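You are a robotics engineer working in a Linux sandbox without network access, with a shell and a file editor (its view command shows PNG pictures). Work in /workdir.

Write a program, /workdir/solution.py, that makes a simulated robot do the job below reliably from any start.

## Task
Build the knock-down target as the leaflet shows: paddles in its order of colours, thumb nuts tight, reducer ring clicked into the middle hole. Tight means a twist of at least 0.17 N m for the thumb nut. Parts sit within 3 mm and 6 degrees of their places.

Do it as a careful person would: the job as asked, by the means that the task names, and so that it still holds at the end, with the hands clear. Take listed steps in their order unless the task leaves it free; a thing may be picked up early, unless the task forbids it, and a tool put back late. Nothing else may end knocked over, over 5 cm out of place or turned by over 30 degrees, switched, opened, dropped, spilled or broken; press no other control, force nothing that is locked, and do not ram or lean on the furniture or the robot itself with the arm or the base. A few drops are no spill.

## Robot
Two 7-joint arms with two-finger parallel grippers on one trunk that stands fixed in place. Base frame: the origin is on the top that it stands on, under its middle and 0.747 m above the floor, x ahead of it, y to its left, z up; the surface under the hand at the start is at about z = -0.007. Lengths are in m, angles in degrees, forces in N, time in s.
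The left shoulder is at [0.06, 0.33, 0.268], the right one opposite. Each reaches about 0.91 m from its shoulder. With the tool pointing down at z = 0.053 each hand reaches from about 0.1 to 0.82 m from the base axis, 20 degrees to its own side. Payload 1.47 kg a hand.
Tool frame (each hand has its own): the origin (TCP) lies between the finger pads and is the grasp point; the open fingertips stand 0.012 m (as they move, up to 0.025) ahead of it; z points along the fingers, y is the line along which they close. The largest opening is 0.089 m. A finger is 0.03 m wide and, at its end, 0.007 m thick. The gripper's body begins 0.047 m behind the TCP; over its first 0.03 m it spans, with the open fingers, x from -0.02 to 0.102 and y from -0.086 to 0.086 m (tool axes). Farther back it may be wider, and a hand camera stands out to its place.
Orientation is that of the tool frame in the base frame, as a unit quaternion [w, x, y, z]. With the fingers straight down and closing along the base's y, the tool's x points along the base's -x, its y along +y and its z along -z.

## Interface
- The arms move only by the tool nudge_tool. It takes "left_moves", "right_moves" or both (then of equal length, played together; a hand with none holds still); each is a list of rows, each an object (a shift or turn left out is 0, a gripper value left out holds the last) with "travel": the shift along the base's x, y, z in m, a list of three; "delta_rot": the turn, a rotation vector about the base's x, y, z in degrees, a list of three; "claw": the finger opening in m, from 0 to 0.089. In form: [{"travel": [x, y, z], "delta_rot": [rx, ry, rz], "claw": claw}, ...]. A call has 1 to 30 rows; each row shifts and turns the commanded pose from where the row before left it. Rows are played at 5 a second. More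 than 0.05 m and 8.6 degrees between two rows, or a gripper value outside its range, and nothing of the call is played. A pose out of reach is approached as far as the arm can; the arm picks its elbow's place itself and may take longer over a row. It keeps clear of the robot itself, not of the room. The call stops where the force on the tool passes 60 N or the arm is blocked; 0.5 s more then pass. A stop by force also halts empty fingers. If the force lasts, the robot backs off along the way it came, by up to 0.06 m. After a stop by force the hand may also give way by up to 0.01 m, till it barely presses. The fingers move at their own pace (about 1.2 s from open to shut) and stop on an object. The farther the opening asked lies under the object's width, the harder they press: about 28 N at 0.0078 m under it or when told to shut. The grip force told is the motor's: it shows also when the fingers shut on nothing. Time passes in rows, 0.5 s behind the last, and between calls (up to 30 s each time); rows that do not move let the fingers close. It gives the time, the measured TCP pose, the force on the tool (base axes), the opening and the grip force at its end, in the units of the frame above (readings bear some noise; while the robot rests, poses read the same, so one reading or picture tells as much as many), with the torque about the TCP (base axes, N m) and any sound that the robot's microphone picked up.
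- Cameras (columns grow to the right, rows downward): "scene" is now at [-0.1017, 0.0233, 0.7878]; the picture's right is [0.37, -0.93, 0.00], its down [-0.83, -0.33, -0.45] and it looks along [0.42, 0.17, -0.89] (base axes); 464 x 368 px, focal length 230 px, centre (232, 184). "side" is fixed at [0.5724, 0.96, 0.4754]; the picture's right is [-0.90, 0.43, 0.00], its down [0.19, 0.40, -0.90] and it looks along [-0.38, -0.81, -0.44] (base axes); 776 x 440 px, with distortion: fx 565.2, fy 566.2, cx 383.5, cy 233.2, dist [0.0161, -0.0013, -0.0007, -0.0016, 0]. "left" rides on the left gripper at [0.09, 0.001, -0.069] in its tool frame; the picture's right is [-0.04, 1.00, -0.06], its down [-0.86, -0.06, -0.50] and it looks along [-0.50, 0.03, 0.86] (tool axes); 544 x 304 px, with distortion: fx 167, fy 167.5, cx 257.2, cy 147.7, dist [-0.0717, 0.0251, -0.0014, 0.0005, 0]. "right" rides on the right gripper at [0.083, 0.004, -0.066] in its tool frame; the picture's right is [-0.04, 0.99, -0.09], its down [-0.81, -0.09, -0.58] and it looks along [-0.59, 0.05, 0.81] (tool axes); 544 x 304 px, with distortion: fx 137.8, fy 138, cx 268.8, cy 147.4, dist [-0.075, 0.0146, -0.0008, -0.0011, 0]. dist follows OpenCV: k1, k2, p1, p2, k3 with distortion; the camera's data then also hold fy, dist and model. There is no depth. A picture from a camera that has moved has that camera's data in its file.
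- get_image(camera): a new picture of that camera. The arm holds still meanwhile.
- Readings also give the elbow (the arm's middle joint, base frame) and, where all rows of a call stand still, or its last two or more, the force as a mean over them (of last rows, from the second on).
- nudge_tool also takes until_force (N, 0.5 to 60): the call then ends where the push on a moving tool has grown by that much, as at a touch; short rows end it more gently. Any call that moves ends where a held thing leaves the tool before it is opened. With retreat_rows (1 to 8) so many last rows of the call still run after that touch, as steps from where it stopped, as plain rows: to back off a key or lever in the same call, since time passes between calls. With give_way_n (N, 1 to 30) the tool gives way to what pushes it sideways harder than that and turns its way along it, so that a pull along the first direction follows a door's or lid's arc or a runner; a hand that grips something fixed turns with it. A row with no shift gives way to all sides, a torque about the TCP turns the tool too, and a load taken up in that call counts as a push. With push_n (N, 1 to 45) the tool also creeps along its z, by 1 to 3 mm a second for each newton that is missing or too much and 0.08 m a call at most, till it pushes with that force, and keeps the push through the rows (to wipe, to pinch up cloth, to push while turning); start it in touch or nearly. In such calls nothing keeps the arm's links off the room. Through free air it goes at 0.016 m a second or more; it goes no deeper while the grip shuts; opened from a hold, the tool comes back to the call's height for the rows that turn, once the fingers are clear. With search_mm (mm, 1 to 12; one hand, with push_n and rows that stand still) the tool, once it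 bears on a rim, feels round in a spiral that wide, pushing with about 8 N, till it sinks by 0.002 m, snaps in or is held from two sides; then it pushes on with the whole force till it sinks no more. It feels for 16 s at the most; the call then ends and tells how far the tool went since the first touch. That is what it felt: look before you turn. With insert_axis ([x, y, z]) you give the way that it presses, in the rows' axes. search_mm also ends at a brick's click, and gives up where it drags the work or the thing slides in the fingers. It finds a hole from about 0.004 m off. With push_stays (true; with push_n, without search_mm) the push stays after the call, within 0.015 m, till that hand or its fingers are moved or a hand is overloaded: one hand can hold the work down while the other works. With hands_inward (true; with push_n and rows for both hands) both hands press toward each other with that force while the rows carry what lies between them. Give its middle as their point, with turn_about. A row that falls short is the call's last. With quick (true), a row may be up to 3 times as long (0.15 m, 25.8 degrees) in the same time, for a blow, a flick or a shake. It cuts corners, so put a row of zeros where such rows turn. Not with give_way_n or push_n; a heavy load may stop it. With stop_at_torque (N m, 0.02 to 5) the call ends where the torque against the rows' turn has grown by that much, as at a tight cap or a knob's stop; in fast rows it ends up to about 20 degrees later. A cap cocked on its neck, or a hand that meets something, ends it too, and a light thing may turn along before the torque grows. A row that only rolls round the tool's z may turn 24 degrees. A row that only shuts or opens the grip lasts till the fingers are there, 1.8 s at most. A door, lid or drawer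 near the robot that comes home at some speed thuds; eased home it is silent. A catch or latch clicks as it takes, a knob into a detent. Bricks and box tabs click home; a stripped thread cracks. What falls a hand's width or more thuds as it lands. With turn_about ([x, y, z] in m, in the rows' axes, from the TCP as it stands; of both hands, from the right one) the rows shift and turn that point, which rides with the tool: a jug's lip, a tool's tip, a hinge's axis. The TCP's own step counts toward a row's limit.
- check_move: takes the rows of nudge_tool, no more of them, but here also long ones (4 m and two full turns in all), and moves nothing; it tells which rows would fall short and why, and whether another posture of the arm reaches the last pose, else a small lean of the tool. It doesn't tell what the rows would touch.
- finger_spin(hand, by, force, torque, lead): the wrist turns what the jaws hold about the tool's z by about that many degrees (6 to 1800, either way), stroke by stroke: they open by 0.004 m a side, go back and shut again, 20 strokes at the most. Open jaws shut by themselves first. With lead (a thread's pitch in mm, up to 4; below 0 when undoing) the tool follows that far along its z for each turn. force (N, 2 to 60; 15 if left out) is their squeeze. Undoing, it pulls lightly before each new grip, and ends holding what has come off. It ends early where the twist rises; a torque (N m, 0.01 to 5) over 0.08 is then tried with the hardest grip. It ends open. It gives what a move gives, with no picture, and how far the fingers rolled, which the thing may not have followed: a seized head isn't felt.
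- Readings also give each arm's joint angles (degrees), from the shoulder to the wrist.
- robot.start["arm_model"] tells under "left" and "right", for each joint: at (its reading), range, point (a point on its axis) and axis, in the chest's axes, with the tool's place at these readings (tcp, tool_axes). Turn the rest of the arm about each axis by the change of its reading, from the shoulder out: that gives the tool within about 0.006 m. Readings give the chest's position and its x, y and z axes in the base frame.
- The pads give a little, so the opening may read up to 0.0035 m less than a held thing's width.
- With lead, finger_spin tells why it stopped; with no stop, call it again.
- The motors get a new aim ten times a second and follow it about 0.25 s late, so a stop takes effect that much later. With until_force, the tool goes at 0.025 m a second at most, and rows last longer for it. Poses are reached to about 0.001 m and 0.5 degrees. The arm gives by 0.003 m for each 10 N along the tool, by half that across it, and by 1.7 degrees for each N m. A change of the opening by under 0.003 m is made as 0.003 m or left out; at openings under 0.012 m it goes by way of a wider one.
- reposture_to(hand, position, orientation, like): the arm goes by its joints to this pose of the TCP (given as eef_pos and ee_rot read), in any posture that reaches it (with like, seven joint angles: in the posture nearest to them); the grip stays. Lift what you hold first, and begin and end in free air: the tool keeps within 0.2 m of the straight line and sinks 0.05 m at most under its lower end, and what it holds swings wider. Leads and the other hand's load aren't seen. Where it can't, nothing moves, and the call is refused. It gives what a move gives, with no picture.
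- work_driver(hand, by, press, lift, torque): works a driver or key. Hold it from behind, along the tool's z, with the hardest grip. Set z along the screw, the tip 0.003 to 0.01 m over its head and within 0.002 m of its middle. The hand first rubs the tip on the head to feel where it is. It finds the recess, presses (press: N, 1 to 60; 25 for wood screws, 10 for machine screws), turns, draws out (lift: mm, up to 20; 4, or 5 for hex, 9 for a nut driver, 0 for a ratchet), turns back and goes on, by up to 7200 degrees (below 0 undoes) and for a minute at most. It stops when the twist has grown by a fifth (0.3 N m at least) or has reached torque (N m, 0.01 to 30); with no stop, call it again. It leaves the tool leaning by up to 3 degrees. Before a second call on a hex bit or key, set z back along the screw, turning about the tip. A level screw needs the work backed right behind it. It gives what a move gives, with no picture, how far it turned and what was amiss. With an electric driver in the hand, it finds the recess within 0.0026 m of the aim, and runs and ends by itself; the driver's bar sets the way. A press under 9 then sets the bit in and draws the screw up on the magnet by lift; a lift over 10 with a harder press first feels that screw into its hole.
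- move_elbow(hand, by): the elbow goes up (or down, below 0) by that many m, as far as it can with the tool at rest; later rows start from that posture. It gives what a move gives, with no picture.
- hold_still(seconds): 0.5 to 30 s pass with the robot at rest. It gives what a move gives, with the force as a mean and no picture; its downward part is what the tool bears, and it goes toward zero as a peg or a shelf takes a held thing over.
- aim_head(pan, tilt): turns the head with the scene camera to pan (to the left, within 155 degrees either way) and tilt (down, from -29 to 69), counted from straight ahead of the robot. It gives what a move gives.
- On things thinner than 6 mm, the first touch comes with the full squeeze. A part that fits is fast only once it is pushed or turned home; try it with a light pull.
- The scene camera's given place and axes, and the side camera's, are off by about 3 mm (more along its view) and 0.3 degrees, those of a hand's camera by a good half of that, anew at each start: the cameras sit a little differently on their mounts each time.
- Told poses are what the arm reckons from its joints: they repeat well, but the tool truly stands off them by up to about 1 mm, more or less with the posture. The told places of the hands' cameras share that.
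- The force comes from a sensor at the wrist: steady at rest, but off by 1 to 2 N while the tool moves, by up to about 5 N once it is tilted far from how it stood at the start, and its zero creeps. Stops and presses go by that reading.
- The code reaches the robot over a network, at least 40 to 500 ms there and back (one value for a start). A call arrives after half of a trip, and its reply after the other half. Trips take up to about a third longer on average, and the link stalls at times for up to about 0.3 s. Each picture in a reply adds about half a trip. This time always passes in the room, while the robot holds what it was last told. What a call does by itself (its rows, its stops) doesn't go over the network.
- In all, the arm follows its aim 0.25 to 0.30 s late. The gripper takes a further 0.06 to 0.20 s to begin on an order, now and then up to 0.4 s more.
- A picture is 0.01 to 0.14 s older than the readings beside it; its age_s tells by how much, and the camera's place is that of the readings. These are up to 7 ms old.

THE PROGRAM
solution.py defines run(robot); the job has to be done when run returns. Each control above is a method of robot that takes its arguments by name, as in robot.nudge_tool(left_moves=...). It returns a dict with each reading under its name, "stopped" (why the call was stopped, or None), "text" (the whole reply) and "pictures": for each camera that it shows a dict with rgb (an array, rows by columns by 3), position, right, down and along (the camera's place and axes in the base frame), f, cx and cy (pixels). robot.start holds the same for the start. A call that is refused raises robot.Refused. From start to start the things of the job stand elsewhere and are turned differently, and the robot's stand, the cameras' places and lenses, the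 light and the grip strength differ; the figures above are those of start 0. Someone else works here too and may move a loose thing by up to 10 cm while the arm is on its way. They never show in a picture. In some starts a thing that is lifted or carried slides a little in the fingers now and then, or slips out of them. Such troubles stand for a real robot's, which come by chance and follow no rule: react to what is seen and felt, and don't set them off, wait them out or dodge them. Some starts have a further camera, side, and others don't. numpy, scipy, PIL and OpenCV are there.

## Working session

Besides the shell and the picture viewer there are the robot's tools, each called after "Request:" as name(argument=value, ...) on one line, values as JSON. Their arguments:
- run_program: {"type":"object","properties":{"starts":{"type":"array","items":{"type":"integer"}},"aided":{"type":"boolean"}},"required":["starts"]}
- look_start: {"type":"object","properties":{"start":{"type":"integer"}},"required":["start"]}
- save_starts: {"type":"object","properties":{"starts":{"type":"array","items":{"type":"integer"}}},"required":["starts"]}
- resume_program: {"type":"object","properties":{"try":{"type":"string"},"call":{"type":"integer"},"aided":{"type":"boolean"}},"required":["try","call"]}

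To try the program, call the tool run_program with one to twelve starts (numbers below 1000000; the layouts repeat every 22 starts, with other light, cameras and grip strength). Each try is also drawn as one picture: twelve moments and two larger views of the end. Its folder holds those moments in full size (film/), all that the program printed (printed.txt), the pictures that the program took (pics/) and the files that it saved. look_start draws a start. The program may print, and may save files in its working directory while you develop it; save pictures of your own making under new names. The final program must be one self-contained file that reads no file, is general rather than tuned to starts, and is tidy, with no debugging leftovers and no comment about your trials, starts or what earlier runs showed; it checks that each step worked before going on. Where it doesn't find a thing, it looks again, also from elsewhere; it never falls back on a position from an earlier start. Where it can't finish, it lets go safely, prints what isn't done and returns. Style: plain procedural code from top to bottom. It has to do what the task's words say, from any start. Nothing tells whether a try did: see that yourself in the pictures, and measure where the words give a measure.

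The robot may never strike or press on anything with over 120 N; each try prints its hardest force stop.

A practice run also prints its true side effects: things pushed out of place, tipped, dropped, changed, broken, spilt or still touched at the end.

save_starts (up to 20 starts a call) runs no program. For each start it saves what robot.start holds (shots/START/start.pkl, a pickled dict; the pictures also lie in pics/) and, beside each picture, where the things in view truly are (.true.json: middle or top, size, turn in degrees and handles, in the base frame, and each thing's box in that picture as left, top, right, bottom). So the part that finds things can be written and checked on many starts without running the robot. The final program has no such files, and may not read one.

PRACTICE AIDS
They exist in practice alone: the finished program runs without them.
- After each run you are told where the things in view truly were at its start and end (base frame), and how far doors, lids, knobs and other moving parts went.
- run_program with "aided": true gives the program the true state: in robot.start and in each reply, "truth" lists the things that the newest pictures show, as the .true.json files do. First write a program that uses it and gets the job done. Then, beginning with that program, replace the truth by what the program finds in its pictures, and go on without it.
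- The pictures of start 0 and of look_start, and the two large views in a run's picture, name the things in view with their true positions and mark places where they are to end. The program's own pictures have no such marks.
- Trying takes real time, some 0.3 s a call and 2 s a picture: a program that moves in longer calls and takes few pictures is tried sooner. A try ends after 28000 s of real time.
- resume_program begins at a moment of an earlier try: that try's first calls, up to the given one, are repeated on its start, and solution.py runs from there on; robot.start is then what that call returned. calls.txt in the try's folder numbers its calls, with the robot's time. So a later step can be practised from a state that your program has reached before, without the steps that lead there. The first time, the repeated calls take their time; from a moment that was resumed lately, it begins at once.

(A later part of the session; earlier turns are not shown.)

```bash
cd /workdir; ls; ls runs | tail -20
```

```text
all.py
base.py
bench.py
bench2.py
build.sh
cal.pkl
collect1.py
crop.py
dev.py
e1.py
e2.py
e3.py
e4.py
e5.py
e6.py
e7.py
ed.py
el.py
ev.sh
fl.sh
harness.py
lg.sh
lint.py
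m1.py
m2.py
m3.py
m4.py
m5.py
m6.py
m7.py
mech_base.py
mech_last.py
mock.py
mode.sh
nuts.pkl
pics
pr.sh
resume.txt
runs
shots
sn.py
solution.py
sq.py
src
src_v1
src_v2
src_v3
src_v4
src_v5
src_v6
st.py
st2.py
start0
surveys.pkl
t1.py
t10.py
t11.py
t2.py
t20.py
t21.py
t3.py
t30.py
t31.py
t32.py
t33.py
t4.py
t5.py
t6.py
t7.py
t8.py
t9.py
tools.py
v
031_start2
031_start3
031_start5
031_start6
031_start7
031_start8
032_start17
033_start3
034_start11
035_start88
035_start89
035_start90
035_start91
035_start92
035_start93
035_start94
035_start95
035_start96
035_start97
035_start98
```

```bash
cd /workdir; cat src/g_job.py
```

```text
# ---------------------------------------------------------------- handling parts

def approach(job, hand, thing, grip):
    """Brings the open hand above the part, and measures the part's pose from there."""
    set_grip(job, hand, 0.07)
    move(job, hand, raised(thing["pose"] @ grip["pose"], CARRY_HEIGHT))
    view = look(job, hand)
    if thing.get("astray"):
        view = behind(view, others_than(job, thing), job.scale)
        seen = fit([view], thing["kind"], thing["pose"], job.scale, LEVEL_FIT)
        if seen["support"] > 0.6:
            thing["pose"] = seen["pose"]
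    else:
        thing["pose"] = find_again(job, view, thing)


def right_way_up(job, hand, thing, grip):
    """Feels whether the part stands on the top with its head up; if not, notes how it lies."""
    kind = thing["kind"]
    approach(job, hand, thing, grip)
    higher = touch(job, hand, apply(thing["pose"], (0, 0, top_of(kind, job.scale))),
                   yaw_of(thing["pose"] @ grip["pose"]), KIT[kind]["collar"] * job.scale / 1000)
    set_grip(job, hand, gap(job, hand) + 0.005)
    move(job, hand, raised(job.aim[hand], 0.03), 0.01)
    if abs(higher) > 0.009:
        raise missed(job, thing, f"the {kind} is not felt where it is seen")
    if higher < -0.0018:
        thing.update(pose=end_for_end(kind, thing["pose"], job.scale), astray=True)
    elif higher > 0.0022:
        thing.update(pose=raised(thing["pose"], higher), astray=True)
    return not thing.get("astray")


def pick(job, hand, thing, grip):
    """Takes the part and lifts it."""
    kind, width, spare, short = thing["kind"], grip["width"], grip["spare"], 0.003
    approach(job, hand, thing, grip)
    grasp = thing["pose"] @ grip["pose"]
    if thing.get("astray"):
        short, spare = 0.006, min((spare, 0.02, 0.03), key=lambda spare: awkwardness(
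            job, hand, grasp, width + spare, others_than(job, thing)) - 30 * spare)
    set_grip(job, hand, width + spare)
    if not feel(job, hand, raised(grasp, 0.02), 6, 0.005):
        feel(job, hand, grasp, 6, 0.003)
    if np.linalg.norm((tool(job, hand) - grasp)[:3, 3]) < short:
        set_grip(job, hand, grip["least"] - 0.009)
    if not grip["least"] - 0.003 < gap(job, hand) < width + 0.003:
        raise missed(job, thing, f"the fingers did not get hold of the {kind}")
    in_hand = squeezed(inverse(tool(job, hand)) @ thing["pose"], inverse(grip["pose"]))
    job.held = dict(thing, width=gap(job, hand), in_hand=in_hand)
    job.loose = [other for other in job.loose if other is not thing]
    move(job, hand, raised(job.aim[hand], CARRY_HEIGHT), 0.02)


def squeezed(in_hand, planned):
    """Closing fingers centre a part between them and square it to the pads; its place along them stays."""
    tipped = turn_vector(in_hand[:3, :3] @ planned[:3, :3].T) * (0, 1, 0)
    return frame(in_hand[:3, 3] * (1, 0, 1) + planned[:3, 3] * (0, 1, 0), turn(tipped) @ planned[:3, :3])


def tool_for(job, pose):
    """Where the tool has to be for the held part to have this pose."""
    return pose @ inverse(job.held["in_hand"])


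def carry(job, hand, place):
    goal = tool_for(job, raised(place, CARRY_HEIGHT - place[2, 3]))
    move(job, hand, goal, 0.022, way_round(job, hand, goal))


def let_go(job, hand):
    """Opens the fingers a little and draws them off along their pads."""
    width, job.held, job.lost = job.held["width"], None, tool(job, hand)
    set_grip(job, hand, width + 0.8 * SPARE)
    closing = job.lost[:3, 1]
    move(job, hand, shifted(job.aim[hand], 0.09 * ((0, 0, 1) - closing[2] * closing)), 0.02, slack=0.05)


def set_down(job, hand, place):
    """Puts the held part down on the top."""
    thing, goal = dict(as_it_lies(job.held["kind"], place, job.scale), hue=job.held.get("hue")), tool_for(job, place)
    rise(job, hand, goal[2, 3] + CARRY_HEIGHT)
    carry(job, hand, place)
    if not feel(job, hand, raised(goal, 0.012), 6, 0.005):
        feel(job, hand, raised(goal, -0.02), 5, 0.0015)
    let_go(job, hand)
    job.loose.append(thing)
    job.misses = [pose for pose in job.misses if apart(pose, place) > 0.03]


def move_part(job, hand, thing, grip, place):
    pick(job, hand, thing, grip)
    set_down(job, hand, place)


def lay_out(job, thing):
    """Brings a part that lies badly to a free place; tells whether a proper grip was found for that.

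    A round part may have to be brought to where there is room, and laid on its side, before it can be stood up.
    """
    kind, tilt, is_round = thing["kind"], tilt_of(thing["pose"]), not KIT[thing["kind"]]["period"]
    places = free_places(job, thing, (0,) if is_round else (0, 90, -90))
    swapped = dict(thing, pose=end_for_end(kind, thing["pose"], job.scale))
    if tilt > 130:
        lying = turning_places(job, thing)
        standing = [pose @ inverse(on_its_side(job, kind)) for pose in lying]
        chosen = (plan(job, [thing], lying, steep_grips(job, kind, upside_down=True))
                  or plan(job, [swapped], standing, grips_on(job, kind, LEANING)))
    elif tilt > 50 and is_round:
        chosen = plan(job, [thing] if "collar" in KIT[kind] else [thing, swapped], places, steep_grips(job, kind))
        if not chosen or doubts(job, thing) % 2:
            chosen = plan(job, [thing], turning_places(job, thing), side_grips(job, kind)) or chosen
    else:
        chosen = plan(job, [thing], places, grips_on(job, kind, LEANING, (0, 1, -1)))
    if chosen:
        move_part(job, *chosen)
    return bool(chosen)


def pull_out(job, thing):
    """Takes a part by whatever sticks up and puts it on a free place, tipped so that it comes to lie flat."""
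    kind, axis = thing["kind"], np.cross(thing["pose"][2, :3], (0, 0, 1))
    tilt = max(tilt_of(thing["pose"]) - (40 if KIT[kind]["period"] else 0), 0)
    tipped = grounded(kind, frame(rotation=turn(axis / (np.linalg.norm(axis) + 1e-9) * tilt)), job.scale)
    places = [spot @ flat(0, 0, 0.014, yaw) @ tipped for spot in free_places(job, thing, (0, 90)) for yaw in (0, 180)]
    chosen = plan(job, [thing], places, rough_grips(job, thing))
    if not chosen:
        raise missed(job, thing, f"no hand can take the {kind} as it lies")
    move_part(job, *chosen)


def insert(job, hand, step):
    """Lowers the held part into its seat, feeling round where it lands on a rim; tells whether it went right in."""
    entry, rest, most = np.array(step["heights"]) * job.scale / 1000
    view = behind(look(job, hand), [dict(job.held, pose=tool(job, hand) @ job.held["in_hand"])], job.scale)
    support, back = measure_again(job, view, job.back, (0.001, 0.001, 0, 0, 0, 0.2))
    if support > 0.55:
        job.back = back
    goal = tool_for(job, job.back @ step["seat"])
    if feel(job, hand, raised(goal, entry + 0.009), 6, 0.005):
        raise Trouble(f"something is in the way above the {step['kind']}'s place")
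    settle(job, hand, raised(goal, entry + 0.004))
    feel(job, hand, raised(goal, rest - 0.006), 6, 0.0012)
    before, height = np.inf, (tool(job, hand) - goal)[2, 3]
    while rest + 0.0015 < height < before - 0.005:
        push(job, hand, 8)
        before, height = height, (tool(job, hand) - goal)[2, 3]
    if height > rest + 0.0015:
        push(job, hand, 8, search_mm=4)
        height = (tool(job, hand) - goal)[2, 3]
    if height > most or apart(tool(job, hand), goal) > 0.012:
        raise missed(job, job.held, f"the {step['kind']} does not go into its place")
    return height < rest + 0.0015


def plan_step(job, step):
    """Like plan, for bringing one of the step's parts to its seat."""
    kind, seat = step["kind"], job.back @ frame(np.array(step["place"]) * job.scale / 1000)
    for leans in [LEANING] if kind == "spacer" else [UPRIGHT] if "collar" in KIT[kind] else [UPRIGHT, LEANING]:
        chosen = plan(job, alike(job.loose, step), [seat], grips_on(job, kind, leans))
        if chosen:
            return chosen
    return None


def take_part(job, step):
    """Picks up the step's part, after laying out what lies badly; gives the hand and the part's seat on the back."""
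    for _ in range(10):
        if not alike(job.loose, step):
            raise Trouble(f"no loose {step['kind']} is to be seen")
        strays = [thing for thing in job.loose if thing.get("astray")]
        chosen = None if strays else plan_step(job, step)
        if not chosen:
            thing = min(strays or alike(job.loose, step), key=lambda thing: doubts(job, thing))
            job.loose = [other for other in job.loose if other is not thing]
            if doubts(job, thing) % 3 == 2 or not lay_out(job, thing):
                pull_out(job, thing)
                look_again(job, step)
            continue
        (hand, thing, grip, place), before = chosen, job.back
        if not track_back(job, look(job, hand)) or apart(job.back, before) > 0.01:
            raise Trouble("the back is no longer where it was")
        if "collar" not in KIT[step["kind"]] or right_way_up(job, hand, thing, grip):
            pick(job, hand, thing, grip)
            return hand, inverse(before) @ place
    raise Trouble(f"no hand can bring the {step['kind']} to its place")


def bring(job, step):
    """Takes the step's part from the top to its seat; tells whether it plainly sits there."""
    hand, seat = take_part(job, step)
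    carry(job, hand, job.back @ seat)
    step["seat"] = seat
    went_in = insert(job, hand, step)
    let_go(job, hand)
    return went_in and seen_seated(job, hand, step, 0.6, 0.0025)


# ---------------------------------------------------------------- checking and fastening

PITCH = 0.001
TWISTS = (0.27, 0.24, 0.21, 0.19)


def resting_pose(job, step):
    """Where the step's part lies before it is fastened."""
    loose = step["kind"] in ("nut", "ring")
    return raised(job.back @ step["seat"], loose * step["heights"][1] * job.scale / 1000)


def seen_seated(job, hand, step, support, tolerance):
    """Tells whether the hand's camera shows the step's part in its seat."""
    view = look(job, hand)
    track_back(job, view, [step])
    seat = resting_pose(job, step)
    seen = fit([behind(view, assembly(job), job.scale)], step["kind"], seat, job.scale, (0.003, 0.003, 0, 0, 0, 2))
    miss = inverse(seat) @ seen["pose"]
    return seen["support"] > support and np.linalg.norm(miss[:3, 3]) < tolerance and abs(yaw_of(miss)) < 4


def hover(job, step):
    """Brings an open hand upright above the step's seat; gives that hand and the tool's pose on the part."""
    seat = raised(resting_pose(job, step), 0.015 * (step["kind"] == "spacer"))
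    chosen = plan(job, [dict(step, pose=seat)], [seat], grips_on(job, step["kind"], UPRIGHT))
    if not chosen:
        raise Trouble(f"no hand gets above the {step['kind']}")
    hand, _, grip, _ = chosen
    set_grip(job, hand, 0.07)
    track_back(job, look(job, hand), [step])
    move(job, hand, raised(resting_pose(job, step) @ grip["pose"], 0.09))
    return hand, grip["pose"]


def felt_height(job, hand, step, grip):
    """Sets the fingertips on the part; tells how far it stands above its seat."""
    kind, seat = step["kind"], job.back @ step["seat"]
    top = apply(seat, (grip[0, 3], 0, top_of(kind, job.scale)))
    return touch(job, hand, top, yaw_of(seat @ grip), min(width_of(job, kind) - 0.005, 0.016))


def inspect(job, step):
    """Tells by sight and by touch whether the step's part is in its seat."""
    hand, grip = hover(job, step)
    if not seen_seated(job, hand, step, 0.25, 0.005):
        return False
    return -0.003 < felt_height(job, hand, step, grip) < (resting_pose(job, step) - step["seat"])[2, 3] + 0.002


def click_in(job, step):
    """Presses the ring down, harder and harder, until it has snapped in."""
    ready(job, min(SIDES, key=lambda hand: from_shoulder(hand, job.back)[0]))
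    hand, grip = hover(job, step)
    for force in (15, 28, 40, 45):
        if felt_height(job, hand, step, grip) < 0.002 and "snap" in job.sounds:
            return
        push(job, hand, force)
    if "snap" not in job.sounds:
        felt_height(job, hand, step, grip)
        feel(job, hand, raised(job.aim[hand], -0.029), 52, 0.001)
    if "snap" not in job.sounds:
        raise Trouble("the ring does not click in")


def tighten(job, hand, goal):
    """Grips the nut hard and turns it step by step up to the goal; gives the most twist felt twice in a row."""
    idle, last, most = job.readings[hand + "_ft_torque"][2], 0.0, 0.0
    set_grip(job, hand, 0)
    for _ in range(17):
        roll_tool(job, hand, -3)
        twist = job.readings[hand + "_ft_torque"][2] - idle
        most, last = max(most, min(twist, last)), twist
        if most >= goal:
            break
    return most


def screw_down(job, step):
    """Turns the nut down its stud, stroke by stroke, until it is tight."""
    hand, grip = hover(job, step)
    width, lowest = width_of(job, "nut"), job.back @ step["seat"] @ grip
    heading, roll = from_shoulder(hand, lowest)[1], wrist_roll(hand, lowest)

    def at(roll, turned):
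        return tool_at(lowest[:3, 3] + (0, 0, max(0.005 - PITCH * turned / 360, 0)), heading + roll)

    set_grip(job, hand, width + SPARE)
    if feel(job, hand, at(roll, 0), 6, 0.004):
        raise Trouble("the fingers do not get down beside the nut")
    low, high = (next((end for end in np.arange(side * 135, roll, -side * 15)
                       if in_reach(job, hand, [at(end + side * 10, 0)])), roll) for side in (-1, 1))
    elbow = job.readings[hand + "_elbow"][2]
    turned, snug, goals = 0, False, list(TWISTS)
    while turned < 3200 and goals and high - low > 50:
        roll_tool(job, hand, high - wrist_roll(hand, job.aim[hand]))
        if job.readings[hand + "_elbow"][2] < elbow - 0.015:
            lift_elbow(job, hand)
        settle(job, hand, at(high, turned))
        felt = 0
        if snug:
            felt = tighten(job, hand, goals[0])
            snug = felt > 0.13
        else:
            set_grip(job, hand, width - 0.005)
            snug = roll_tool(job, hand, low - high, PITCH, stop_at_torque=0.08)
        if gap(job, hand) < width - 0.0035:
            raise Trouble("the nut is not between the fingers")
        turned += high - wrist_roll(hand, tool(job, hand))
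        set_grip(job, hand, width + SPARE)
        if felt > 0.13 and felt >= goals.pop(0):
            move(job, hand, raised(job.aim[hand], 0.05), 0.02)
            higher = felt_height(job, hand, step, grip)
            if higher > 0.0025:
                raise Trouble("the nut is stuck above the plate")
            if higher < -0.0025:
                print("Not done as the leaflet shows: a nut is tight but upside down.")
            return
    raise Trouble("the nut does not get tight")


# ---------------------------------------------------------------- the job

ATTEMPTS = 10


def leaflet_steps():
    """Each part's place on the back, and how far above it the part enters, comes to rest, and may be let go (mm)."""
    steps = [("strip", (28, 0, 8), (3, 0, 5))] + [("paddle", (-0.3, y, 20), (10.5, 0, 6.5)) for y in LANES]
    steps += [("bar", (-40, 0, 30.5), (9.5, 0, 6.5))] + [("spacer", (x, y, 8), (50, 20, 30)) for x, y in STUDS]
    steps += [("plate", (0, 0, 44), (14, 0, 8))] + [("nut", (x, y, 47), (11, 5, 9)) for x, y in STUDS]
    steps += [("ring", (28, 0, 40.5), (6.5, 1.2, 5))]
    return [dict(zip(("kind", "place", "heights"), step)) for step in steps]


def take_stock(job):
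    """Finds the parts and the clutter around them, reads the leaflet, and notes the looks of each step's part."""
    views = survey(job)
    if len(job.loose) < len(job.steps) and job.attempt < 4:
        raise Trouble("not all of the kit's parts are to be seen")
    job.clutter = clutter_distances(views, assembly(job) + job.loose, job.scale)
    for step, hue in zip([step for step in job.steps if step["kind"] == "paddle"], read_leaflet(job, views)):
        step["hue"] = hue
    for step in job.steps:
        if not alike(job.loose, step):
            raise Trouble(f"no {step['kind']} is to be seen")
        note_looks(views, step, alike(job.loose, step), job.scale, assembly(job) + job.loose, job.clutter)


def do_step(job, step):
    """Does one step of the leaflet, or what an earlier attempt has left of it."""
    if not ("seat" in step and inspect(job, step)):
        if job.attempt:
            look_again(job, step)
        if not (bring(job, step) or inspect(job, step)):
            raise Trouble(f"the {step['kind']} does not sit in its place")
    if step["kind"] == "nut":
        screw_down(job, step)
    if step["kind"] == "ring":
        click_in(job, step)


def back_off(job):
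    """Puts a held part back where it was taken from and lifts the hand away."""
    if job.held:
        set_down(job, job.hand, job.held["pose"])
    elif job.hand:
        set_grip(job, job.hand, gap(job, job.hand) + 0.006)
        rise(job, job.hand, 0.17)


def persist(job, action, *arguments):
    """Does the action; after a failure backs off and tries again."""
    for job.attempt in range(ATTEMPTS):
        try:
            if job.attempt:
                back_off(job)
            return action(job, *arguments)
        except Trouble as trouble:
            if job.attempt == ATTEMPTS - 1:
                raise
            print(f"Trying again: {trouble}.")


def run(robot):
    job = types.SimpleNamespace(robot=robot, readings=dict(robot.start), sounds="", level=dict.fromkeys(SIDES, 0.0),
                                aim={}, mount={}, hand=None, held=None, back=None, scale=1.0, loose=[], clutter=None,
                                misses=[], lost=None, attempt=0, steps=leaflet_steps(), done=[])
    try:
        for hand in SIDES:
            job.aim[hand] = tool(job, hand)
            move(job, hand, shifted(job.aim[hand], (-0.05, 0, 0.36 - job.aim[hand][2, 3])), slack=np.inf)
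        for hand in SIDES:
            park(job, hand)
        calibrate(job)
        persist(job, take_stock)
        while job.steps:
            job.sounds, job.lost = "", None
            persist(job, do_step, job.steps[0])
            job.done.append(job.steps.pop(0))
        print("The target is built.")
    except Trouble as trouble:
        print(f"Giving up: {trouble}. Not done: {', '.join(step['kind'] for step in job.steps)}.")
    with contextlib.suppress(Trouble):
        back_off(job)
        if job.hand:
            park(job, job.hand)
```

```bash
cd /workdir; cat src/d_arms.py; cat harness.py lg.sh ev.sh mode.sh
```

```text
# ---------------------------------------------------------------- moving the arms
# Heights count from the work top, whose level each hand feels for itself.

SIDES = {"left": 1, "right": -1}
REST_POSES = {"left": [tool_at((0.32, 0.64, 0.45), 50), tool_at((-0.223, 0.613, 0.5), 135),
                       tool_at((-0.471, 0.472, 0.42), 165)],
              "right": [tool_at((0.42, -0.4, 0.4), 60)]}
WIDE_OPEN = 0.089


class Trouble(Exception):
    """A step did not work; the message says what was seen or felt."""


def command(job, name, **arguments):
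    try:
        reply = getattr(job.robot, name)(**arguments)
    except job.robot.Refused as refusal:
        raise Trouble(f"the robot refused {name}: {refusal}") from None
    job.readings.update(reply)
    job.sounds += " ".join(re.findall("heard:.*", reply.get("text", "")))
    return reply


def tool(job, hand):
    rotation = Rotation.from_quat(np.roll(job.readings[hand + "_ee_rot"], -1)).as_matrix()
    return raised(frame(job.readings[hand + "_eef_pos"], rotation), -job.level[hand])


def gap(job, hand):
    return job.readings[hand + "_finger_gap"]


def fingertip(opening):
    """How far the fingertips stand ahead of the TCP."""
    return np.sqrt(0.055 ** 2 - (opening / 2 - 0.009) ** 2) - 0.0295


def finger_solids(opening):
    """The tapering fingers and their links, in the tool's frame."""
    tip, pad = 1000 * fingertip(opening), 500 * opening
    pieces = (pad, pad + 7, 0), (pad, pad + 10, 6), (pad, pad + 14, 18), (0, pad + 40, 55)
    ends = [tip - behind_tip for _, _, behind_tip in pieces] + [-70]
    return [box(-15, 15, side * inner, side * outer, ends[k + 1], ends[k])
            for side in (-1, 1) for k, (inner, outer, _) in enumerate(pieces)]


PALM = [box(-22, 38, -55, 55, -77, -47), box(-40, 38, -55, 55, -150, -77)]
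HAND = PALM + [box(38, 102, -30, 30, -110, -47), box(-70, 70, -70, 70, -330, -190)]
WRIST = frame((0, 0, -0.24))


def from_shoulder(hand, pose):
    """Distance and heading of a pose, seen from above the arm's shoulder."""
    x, y = pose[:2, 3] - [0.06, 0.33 * SIDES[hand]]
    return np.hypot(x, y), np.degrees(np.arctan2(y, x))


def wrist_roll(hand, pose):
    return wrap(yaw_of(pose) - from_shoulder(hand, pose)[1])


def between(hand, start, goal, step, angle=8.0, via=()):
    """Poses on the way to the goal, turning the way round that the wrist can go."""
    spin = np.diff([from_shoulder(hand, pose)[1] + wrist_roll(hand, pose) for pose in (start, goal)])[0]
    rest = turn_vector(turn((0, 0, -spin)) @ goal[:3, :3] @ start[:3, :3].T)
    points = points_along([start[:3, 3], *via, goal[:3, 3]], step, 1 + int((abs(spin) + np.linalg.norm(rest)) / angle))
    return [frame(point, turn((0, 0, share * spin)) @ turn(share * rest) @ start[:3, :3])
            for point, share in zip(points, np.linspace(0, 1, len(points) + 1)[1:])]


def rows_through(start, poses):
    """The rows that lead through the poses, rounded without adding up errors."""
    rows = []
    for pose in poses:
        shift = np.round((pose - start)[:3, 3], 4)
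        spin = np.round(turn_vector(pose[:3, :3] @ start[:3, :3].T), 1)
        start = frame(start[:3, 3] + shift, turn(spin) @ start[:3, :3])
        rows.append({"travel": shift.tolist(), "delta_rot": spin.tolist()})
    return rows


def play(job, hand, rows, end, **options):
    """Plays rows that lead to the pose end, and keeps track of the pose that the arm is aiming at."""
    reply = command(job, "nudge_tool", **{hand + "_moves": rows}, **options)
    now = tool(job, hand)
    if reply["stopped"] or "out of reach" in reply["text"] or "push_n" in options:
        job.aim[hand] = now
    else:
        lag = turn_vector(now[:3, :3] @ end[:3, :3].T)
        job.aim[hand] = frame((0.6 * end + 0.4 * now)[:3, 3], turn(0.4 * lag) @ end[:3, :3])
    if job.held and (gap(job, hand) < job.held["width"] - 0.004 or "left the tool" in reply["text"]):
        kind, job.held = job.held["kind"], None
        job.lost = now
        raise Trouble(f"the {kind} slipped out of the fingers")
    return reply


def follow(job, hand, poses, **options):
    """Moves through the poses as far as the arm reaches; tells what stopped it, if anything did."""
    for first in range(0, len(poses), 30):
        leg = poses[first:first + 30]
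        reply = play(job, hand, rows_through(job.aim[hand], leg), leg[-1], **options)
        if reply["stopped"] or "out of reach" in reply["text"]:
            return reply["stopped"]
    return None


def travel(job, hand, poses):
    """Like follow, but in short legs, between which the elbow is lifted if it has swung far aside."""
    for first in range(0, len(poses), 8):
        stopped = follow(job, hand, poses[first:first + 8])
        if stopped or "out of reach" in job.readings["text"]:
            return stopped
        distance, heading = from_shoulder(hand, frame(job.readings[hand + "_elbow"]))
        aside = distance * np.sin(np.radians(heading - from_shoulder(hand, tool(job, hand) @ WRIST)[1]))
        if len(poses) > 1 and abs(aside) > 0.16:
            lift_elbow(job, hand)
    return None


def lift_elbow(job, hand):
    command(job, "move_elbow", hand=hand, by=0.12)
    job.aim[hand] = tool(job, hand)


def move(job, hand, goal, step=0.035, via=(), slack=0.02):
    """Moves to the goal, or at least to within slack of it; where a way is cut short, it goes on straight."""
    for corners in (via, ()):
        stopped = travel(job, hand, between(hand, job.aim[hand], goal, step, via=corners))
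        if stopped and "left the tool" not in stopped:
            raise Trouble(f"the {hand} arm stopped: {stopped}")
        if not stopped and np.linalg.norm((tool(job, hand) - goal)[:3, 3]) < slack:
            return
    raise Trouble(f"the {hand} arm reaches no farther")


def feel(job, hand, goal, force, step):
    """Moves toward the goal until the tool meets something; tells whether it did."""
    return bool(follow(job, hand, between(hand, job.aim[hand], goal, step), until_force=force))


def settle(job, hand, goal):
    """Moves to the goal and works off what the joints' friction leaves."""
    for _ in range(3):
        move(job, hand, goal)
        miss = inverse(goal) @ tool(job, hand)
        if np.linalg.norm(miss[:2, 3]) < 0.0006 and abs(yaw_of(miss)) < 0.25:
            break
    if np.linalg.norm(miss[:3, 3]) > 0.003 or abs(yaw_of(miss)) > 3:
        raise Trouble(f"the {hand} hand does not reach its place")


def roll_tool(job, hand, angle, lead=0.0, **options):
    """Rolls the upright tool about its own axis, rising by lead for each turn to the left."""
    parts = np.linspace(0, angle, 2 + int(abs(angle) / 22))[1:]
    return follow(job, hand, [job.aim[hand] @ flat(0, 0, -lead * part / 360, -part) for part in parts], **options)


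def set_grip(job, hand, opening):
    play(job, hand, [{"claw": float(np.clip(opening, 0, WIDE_OPEN))}], job.aim[hand])


def push(job, hand, force, **options):
    play(job, hand, [{"travel": [0, 0, 0]}] * 8, job.aim[hand], push_n=force, insert_axis=[0, 0, -1], **options)


def touch(job, hand, point, yaw, opening):
    """Lowers the fingertips on what should have its top at the point; tells how much higher they find it."""
    goal = tool_at(point + (0, 0, fingertip(opening)), yaw)
    move(job, hand, raised(goal, 0.06))
    set_grip(job, hand, opening)
    if not feel(job, hand, raised(goal, 0.012), 6, 0.005):
        feel(job, hand, raised(goal, -0.012), 5, 0.0012)
    return (tool(job, hand) - goal)[2, 3]


def rise(job, hand, height):
    if job.aim[hand][2, 3] < height:
        move(job, hand, raised(job.aim[hand], height - job.aim[hand][2, 3]), slack=np.inf)


def in_reach(job, hand, goals):
    poses = [job.aim[hand]]
    for goal in goals:
        poses += between(hand, poses[-1], goal, 1.0, 100)
    reply = command(job, "check_move", **{hand + "_moves": rows_through(poses[0], poses[1:])})
    return "every row is in reach" in reply["text"]


def reposture(job, hand, goal):
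    """Goes to the goal by the joints, with the elbow upright above the arm."""
    side = SIDES[hand]
    like = [-side * from_shoulder(hand, goal)[1], 0, 0, 110, 0, 70, side * wrist_roll(hand, goal)]
    reply = command(job, "reposture_to", hand=hand, position=raised(goal, job.level[hand])[:3, 3].tolist(),
                    orientation=np.roll(Rotation.from_matrix(goal[:3, :3]).as_quat(), 1).tolist(),
                    like=np.array(like).tolist())
    job.aim[hand] = tool(job, hand)
    if reply["stopped"]:
        raise Trouble(f"the {hand} arm stopped: {reply['stopped']}")


def park(job, hand):
    rise(job, hand, 0.3)
    for pose in REST_POSES[hand]:
        reposture(job, hand, pose)
    job.hand = None


def ready(job, hand):
    """Brings the hand above the back in a fresh posture, with the other arm out of the way."""
    above = tool_at((*job.back[:2, 3], 0.19), from_shoulder(hand, job.back)[1])
    if job.hand != hand:
        if job.hand:
            park(job, job.hand)
        job.hand = hand
        for pose in REST_POSES[hand][-2::-1] + [raised(above, 0.13)]:
            reposture(job, hand, pose)
    elif job.readings[hand + "_elbow"][2] < 0.36:
        rise(job, hand, 0.25)
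        reposture(job, hand, raised(above, 0.13))
    rise(job, hand, 0.17)
    move(job, hand, above, slack=np.inf)
    reposture(job, hand, above)


# ================= development harness
import pickle as _pk, time as _time, traceback as _tb
np.set_printoptions(suppress=True, precision=1, linewidth=200)
_LOG = []; _VIEWS = []; _J = {}; _SUM = []
def _log(*a): _LOG.append('%4d %6.1f ' % (_J.get('n', 0), _J.get('t', 0)) + '  ' * _J.get('d', 0) + ' '.join(str(x) for x in a))
def _p(T): return '%s y%.1f t%.1f' % (T[:3, 3] * 1e3, yaw_of(T), np.degrees(np.arccos(min(1, abs(T[2, 2])))))
def _d(A, B): return '%s r%s' % ((A - B)[:3, 3] * 1e3, turn_vector(A[:3, :3] @ B[:3, :3].T))
class _Proxy:
    def __init__(s, r): s.r = r; s.start = r.start; s.Refused = r.Refused
    def __getattr__(s, name):
        def f(**k):
            drop = None
            if name == 'nudge_tool' and 'row' in _J:
                n = len(k.get('left_moves') or k['right_moves']); _J['row'] -= n
                if _J['row'] < 0: drop = (_J.pop('row') + n) / n
            if drop is not None and not _J['job'].held: drop = None
            if drop is not None:
                key = 'left_moves' if 'left_moves' in k else 'right_moves'; i = int(drop * len(k[key]))
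                k[key][i]['claw'] = _J['job'].held['width'] + 0.012; k[key] = k[key][:i + 4]; _log('DROP', _J['job'].held['kind'], drop)
            r = getattr(s.r, name)(**k)
            if drop is not None: r = dict(r, stopped='injected', text=r['text'] + ' left the tool')
            _J['n'] = _J.get('n', 0) + 1; _J['t'] = r.get('clock', _J.get('t', 0))
            if r.get('truth'): _J['truth'] = r['truth']
            if name == 'check_move': _J['checks'] = _J.get('checks', 0) + 1
            if name in ('nudge_tool', 'reposture_to', 'finger_spin', 'move_elbow'):
                h = k.get('hand') or ('left' if 'left_moves' in k else 'right')
                T = frame(r[h + '_eef_pos'], Rotation.from_quat(np.roll(r[h + '_ee_rot'], -1)).as_matrix())
                if 'job' in _J: T = raised(T, -_J['job'].level[h])
                ex = [l[:300].replace('the force on the tool changed by as much as was asked','TOUCH').split('; the commanded pose')[0] for l in r['text'].split('\n') if not l.startswith(('left_', 'right_', 'chest', 'head', 'clock', 'left joints', 'right joints', 'truth'))]
                _log('.', name[:5], h[0], len(k.get(h + '_moves', [])), {a: b for a, b in k.items() if a in ('until_force', 'push_n', 'stop_at_torque', 'search_mm')} or '', _p(T), 'F', r[h + '_ft_force'], 'M', r[h + '_ft_torque'], 'g', r[h + '_finger_gap'], r[h + '_grip_force'], _elbow(r, h), _truth(_J['job'].held['kind'], T) if 'job' in _J and _J['job'].held else '', *ex)
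            return r
        return f
def _elbow(r, h):
    a = np.array(r[h + '_eef_pos'][:2]) - [0.06, 0.33 * SIDES[h]]; e = np.array(r[h + '_elbow']) - [0.06, 0.33 * SIDES[h], 0]
    return 'E%.0f/%.0f' % (100 * (a[0] * e[1] - a[1] * e[0]) / np.linalg.norm(a), 100 * e[2])
def _truth(kind, pose):
    L = [t for t in _J.get('truth', []) if kind in t['name'].split()]
    if not L: return ''
    t = min(L, key=lambda t: np.linalg.norm(np.array(t['centre'][:2]) - pose[:2, 3]))
    return 'TRUE %s y%s t%s z%s' % (np.array(t['centre'][:2]) * 1e3, t.get('yaw'), t.get('tilt'), t.get('foot_top_z'))
def _trace(name, show=None):
    if name not in globals(): return
    f = globals()[name]
    def g(*a, **k):
        if a and isinstance(a[0], types.SimpleNamespace): _J['job'] = a[0]
        if show is None: _log('>', name, *[x if isinstance(x, (str, float)) else x.get('kind', '') + ' ' + str(x.get('place', '')) for x in a[1:] if isinstance(x, (str, dict, float))])
        _J['d'] = _J.get('d', 0) + 1
        try: r = f(*a, **k)
        except Trouble as e:
            if not hasattr(e, 'seen'): e.seen = 1; _log('!!!', name, e)
            raise
        finally: _J['d'] -= 1
        if show: _log('=', name, show(r, *a, **k))
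        return r
    globals()[name] = g
def _keep(v, job, hand):
    _VIEWS.append({k: x for k, x in v.items() if k not in ('maps', 'clear', 'rgb')} | {'png': cv2.imencode('.png', v['rgb'].astype(np.uint8))[1], 'hand': hand, 'tool': tool(job, hand), 'n': _J['n'], 'truth': _J.get('truth'),
        'job': _pk.dumps({k: x for k, x in vars(job).items() if k not in ('robot', 'readings', 'clutter')} | {k: [{a: b for a, b in s.items() if a not in ('colours', 'trust')} for s in getattr(job, k)] for k in ('steps', 'done')})})
    return '#%d' % (len(_VIEWS) - 1)
_trace('look', _keep)
_trace('fit', lambda r, v, kind, pose, *a, **k: '%s sup %.2f d %s at %s %s' % (kind, r['support'], _d(r['pose'], pose), _p(r['pose']), _truth(kind, r['pose'])))
_trace('find_parts', lambda r, v, kind, *a, **k: '%s %s' % (kind, ['%.2f %s' % (t['merit'], t.get('hue', '')) for t in r]))
_trace('measure_back', lambda r, job, hand: 'f %d level %.1f scale %.4f sup %.2f %s' % (r[0][0]['lens'][0,0], job.level[hand] * 1e3, r[1]['scale'], r[1]['support'], [t['size'][0]/.24 for t in _J.get('truth',[]) if 'back' in t['name']]))
_trace('calibrate', lambda r, job: [(m[:3]*1e3, m[3:]) for m in job.mount.values()])
_trace('plan', lambda r, job, things, place, *a, **k: '%s checks %s' % (r and '%s grasp %s release %s' % (r[0], _p(r[1]['pose'] @ r[2]['pose']), _p(r[3] @ r[2]['pose']) + ' w%.0f' % (r[2]['width'] * 1e3)), _J.pop('checks', 0)))
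_trace('touch', lambda r, *a: '%.1f' % (r * 1e3))
_trace('find_strays', lambda R, v, step, *a: ['%s merit %.2f %s %s' % (_p(middle_of(_J['job'], r)), r['merit'], r.get('astray'), _truth(r['kind'], r['pose'])) for r in sorted(R, key=lambda r: -r['merit'])[:1]])
_trace('stray_spots', lambda r, *a: [(p[:2, 3] * 1e3).round() for p in r[:6]])
_trace('tighten', lambda r, job, hand, goal: '%.2f of %.2f' % (r, goal))
_trace('seen_seated', lambda r, *a: r)
_trace('right_way_up', lambda r, job, hand, thing, grip: '%s %s' % (r, _truth(thing['kind'], thing['pose'])))
_trace('turning_places', lambda r, *a: len(r))
_trace('inspect', lambda r, *a: r)
_trace('way_round', lambda r, job, hand, goal: [(v[:2] * 1e3).round() for v in r])
_trace('insert', lambda r, job, hand, step: '%s %s' % (r, _d(tool(job, hand), tool_for(job, job.back @ step['seat']))))
_trace('read_leaflet', lambda r, *a: r)
for _n in 'do_step survey pick carry insert let_go screw_down click_in hover back_off park ready set_down lay_out pull_out look_again look_around'.split(): _trace(_n)
import random as _rnd
import os as _os
_DROPS = {}
_MODES = []
if _MODES:
    _DROPS, _ONLY, _SCREW = _rnd.choice(_MODES)
    _do_step = do_step
    def do_step(job, step):
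        if step['kind'] in _ONLY: return _do_step(job, step)
        step['skip'] = 1
    _assembly = assembly
    def assembly(job, added=()):
        job.done[:] = [s for s in job.done if 'skip' not in s or _J.setdefault('skipped', []).append(s)]
        return _assembly(job, added)
    _survey = survey
    def survey(job):
        n = len(job.steps); assembly(job); job.steps += _J.get('skipped', [])
        try: return _survey(job)
        finally: del job.steps[n:]
    if _SCREW < 1: screw_down = lambda *a: None
    if _SCREW < 0:
        _rwu = right_way_up
        def right_way_up(job, hand, thing, grip):
            r = _rwu(job, hand, thing, grip)
            if r and thing['kind'] not in _J:
                _J[thing['kind']] = 1; _log('FAKE FLIP'); thing.update(pose=end_for_end(thing['kind'], thing['pose'], job.scale), astray=True); return False
            return r
    if 'plate' not in _ONLY:
        _insert = insert
        def insert(job, hand, step):
            if step['kind'] == 'ring': job.attempt = ATTEMPTS - 1; raise Trouble('END OF TEST')
            return _insert(job, hand, step)
_travel = travel
def travel(job, hand, poses):
    if 'drop' in _J: _J['row'] = _J.pop('drop') * len(poses)
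    return _travel(job, hand, poses)
_carry = carry
def carry(job, hand, place):
    step = job.steps[0]
    if not step.get('tried'):
        step['tried'] = 1
        if _rnd.random() < _DROPS.get(step['kind'], 0): _J['drop'] = _rnd.random()
    return _carry(job, hand, place)
def _resume(robot):
    import glob
    global calibrate, take_stock, do_step
    def clock(c): return next(float(l.split()[1]) for l in open('/workdir/runs/%s/log.txt' % c[0]) if int(l.split()[0]) >= c[1])
    name, n = min(eval(open('/workdir/resume.txt').read()), key=lambda c: abs(clock(c) - robot.start['clock']))
    RV = [v for v in _pk.load(open('/workdir/runs/%s/views.pkl' % name, 'rb')) if v['n'] <= n + 8]
    J = _pk.loads(RV[-1]['job']); k = next(i for i, v in enumerate(RV) if _pk.loads(v['job'])['loose']); J0 = types.SimpleNamespace(**_pk.loads(RV[k]['job']))
    def calibrate(job): vars(job).update({a: J[a] for a in 'level mount back scale loose steps done'.split()})
    def take_stock(job):
        V = [prepared(dict(v, rgb=cv2.imdecode(v['png'], 1).astype(np.float32)), v['blockers']) for v in RV[k - 5:k]]
        job.clutter = clutter_distances(V, assembly(J0) + J0.loose, job.scale)
        for step in job.steps: note_looks(V, step, alike(J0.loose, step), job.scale, assembly(J0) + J0.loose, job.clutter)
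    inner = do_step
    _J['skipped'] = [s for s in leaflet_steps() if s['kind'] not in [t['kind'] for t in J['steps'] + J['done']]]
    def do_step(job, step):
        if 'resumed' in _J and _J['resumed'] is not step: job.attempt = ATTEMPTS - 1; raise Trouble('END OF TEST')
        if 'resumed' not in _J: _J['resumed'] = step; job.lost = J['lost']; raise Trouble('RESUMED ' + name)
        return inner(job, step)
_run = run
def run(robot):
    if robot.start['clock'] > 0: _resume(robot)
    t0 = _time.time()
    try: _run(_Proxy(robot))
    except Exception: _log(_tb.format_exc()); raise
    finally:
        open('log.txt', 'w').write('\n'.join(_LOG)); _pk.dump(_VIEWS, open('views.pkl', 'wb'))
        print(_os.getcwd(), _DROPS, 'calls', _J.get('n'), 'clock', _J.get('t'), 'real', round(_time.time() - t0), 'cpu', round(_time.process_time()))
# lg.sh RUNDIR from to [all]: log lines by call number
f=$(ls -d runs/$1*|head -1)/log.txt
awk -v a=$2 -v b=$3 '$1>=a && $1<=b' $f | if [ "$4" ]; then cat; else grep -v '^ *[0-9]* *[0-9.]* *\. '; fi | sed -E 's/ +/ /g; s/\[ /[/g; s/ \]/]/g; s/^ //; s/^([0-9]+) [0-9.]+/\1/; s/ t0\.0//; s/until_force/uf/; s/nudge //; s/[{}'"'"']//g' | sed -E 's/ ?(stops so far|hardest press).*//; s/stop_at_torque: /ST/; s/stopped in row /@/; s/\((left|right) hand\): //' | cut -c1-${W:-200}
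# ev.sh RUN [from to]: key events
W=300 sh lg.sh $1 ${2:-0} ${3:-99999} | grep -E 'DROP|FAKE|right_way|turning_pl|!!!|find_stray|stray_spots|= plan|lay_out|pull_out|Traceback|Error' | grep -vE 'plan (left|right) grasp (\[[^]]*\]).*release \2' | sed 's/array//g; s/[()]//g; s/\., / /g' | uniq -f1 | awk '{if ($0 ~ /plan None/) {n++; next} if (n) {printf "(%d x plan None) ", n; n=0} print}' | cut -c1-${W:-135}
# mode.sh A|B|C|N : choose harness test mode and build
case $1 in
A) m="[({'spacer':1}, {'spacer'}, 0)]";;
B) m="[({'strip':.7,'paddle':.8,'bar':1}, {'strip','paddle','bar'}, 0)]";;
C) m="[({'plate':.5,'nut':.8,'ring':1}, {'spacer','plate','nut','ring'}, 0)]";;
F) m="[({'nut':.7,'ring':1}, {'nut','ring'}, -1)]";;
N) m="[]";;
*) m="$1";;
esac
sed -i "s/^_MODES = .*/_MODES = $m/" /workdir/harness.py; sh /workdir/build.sh
```

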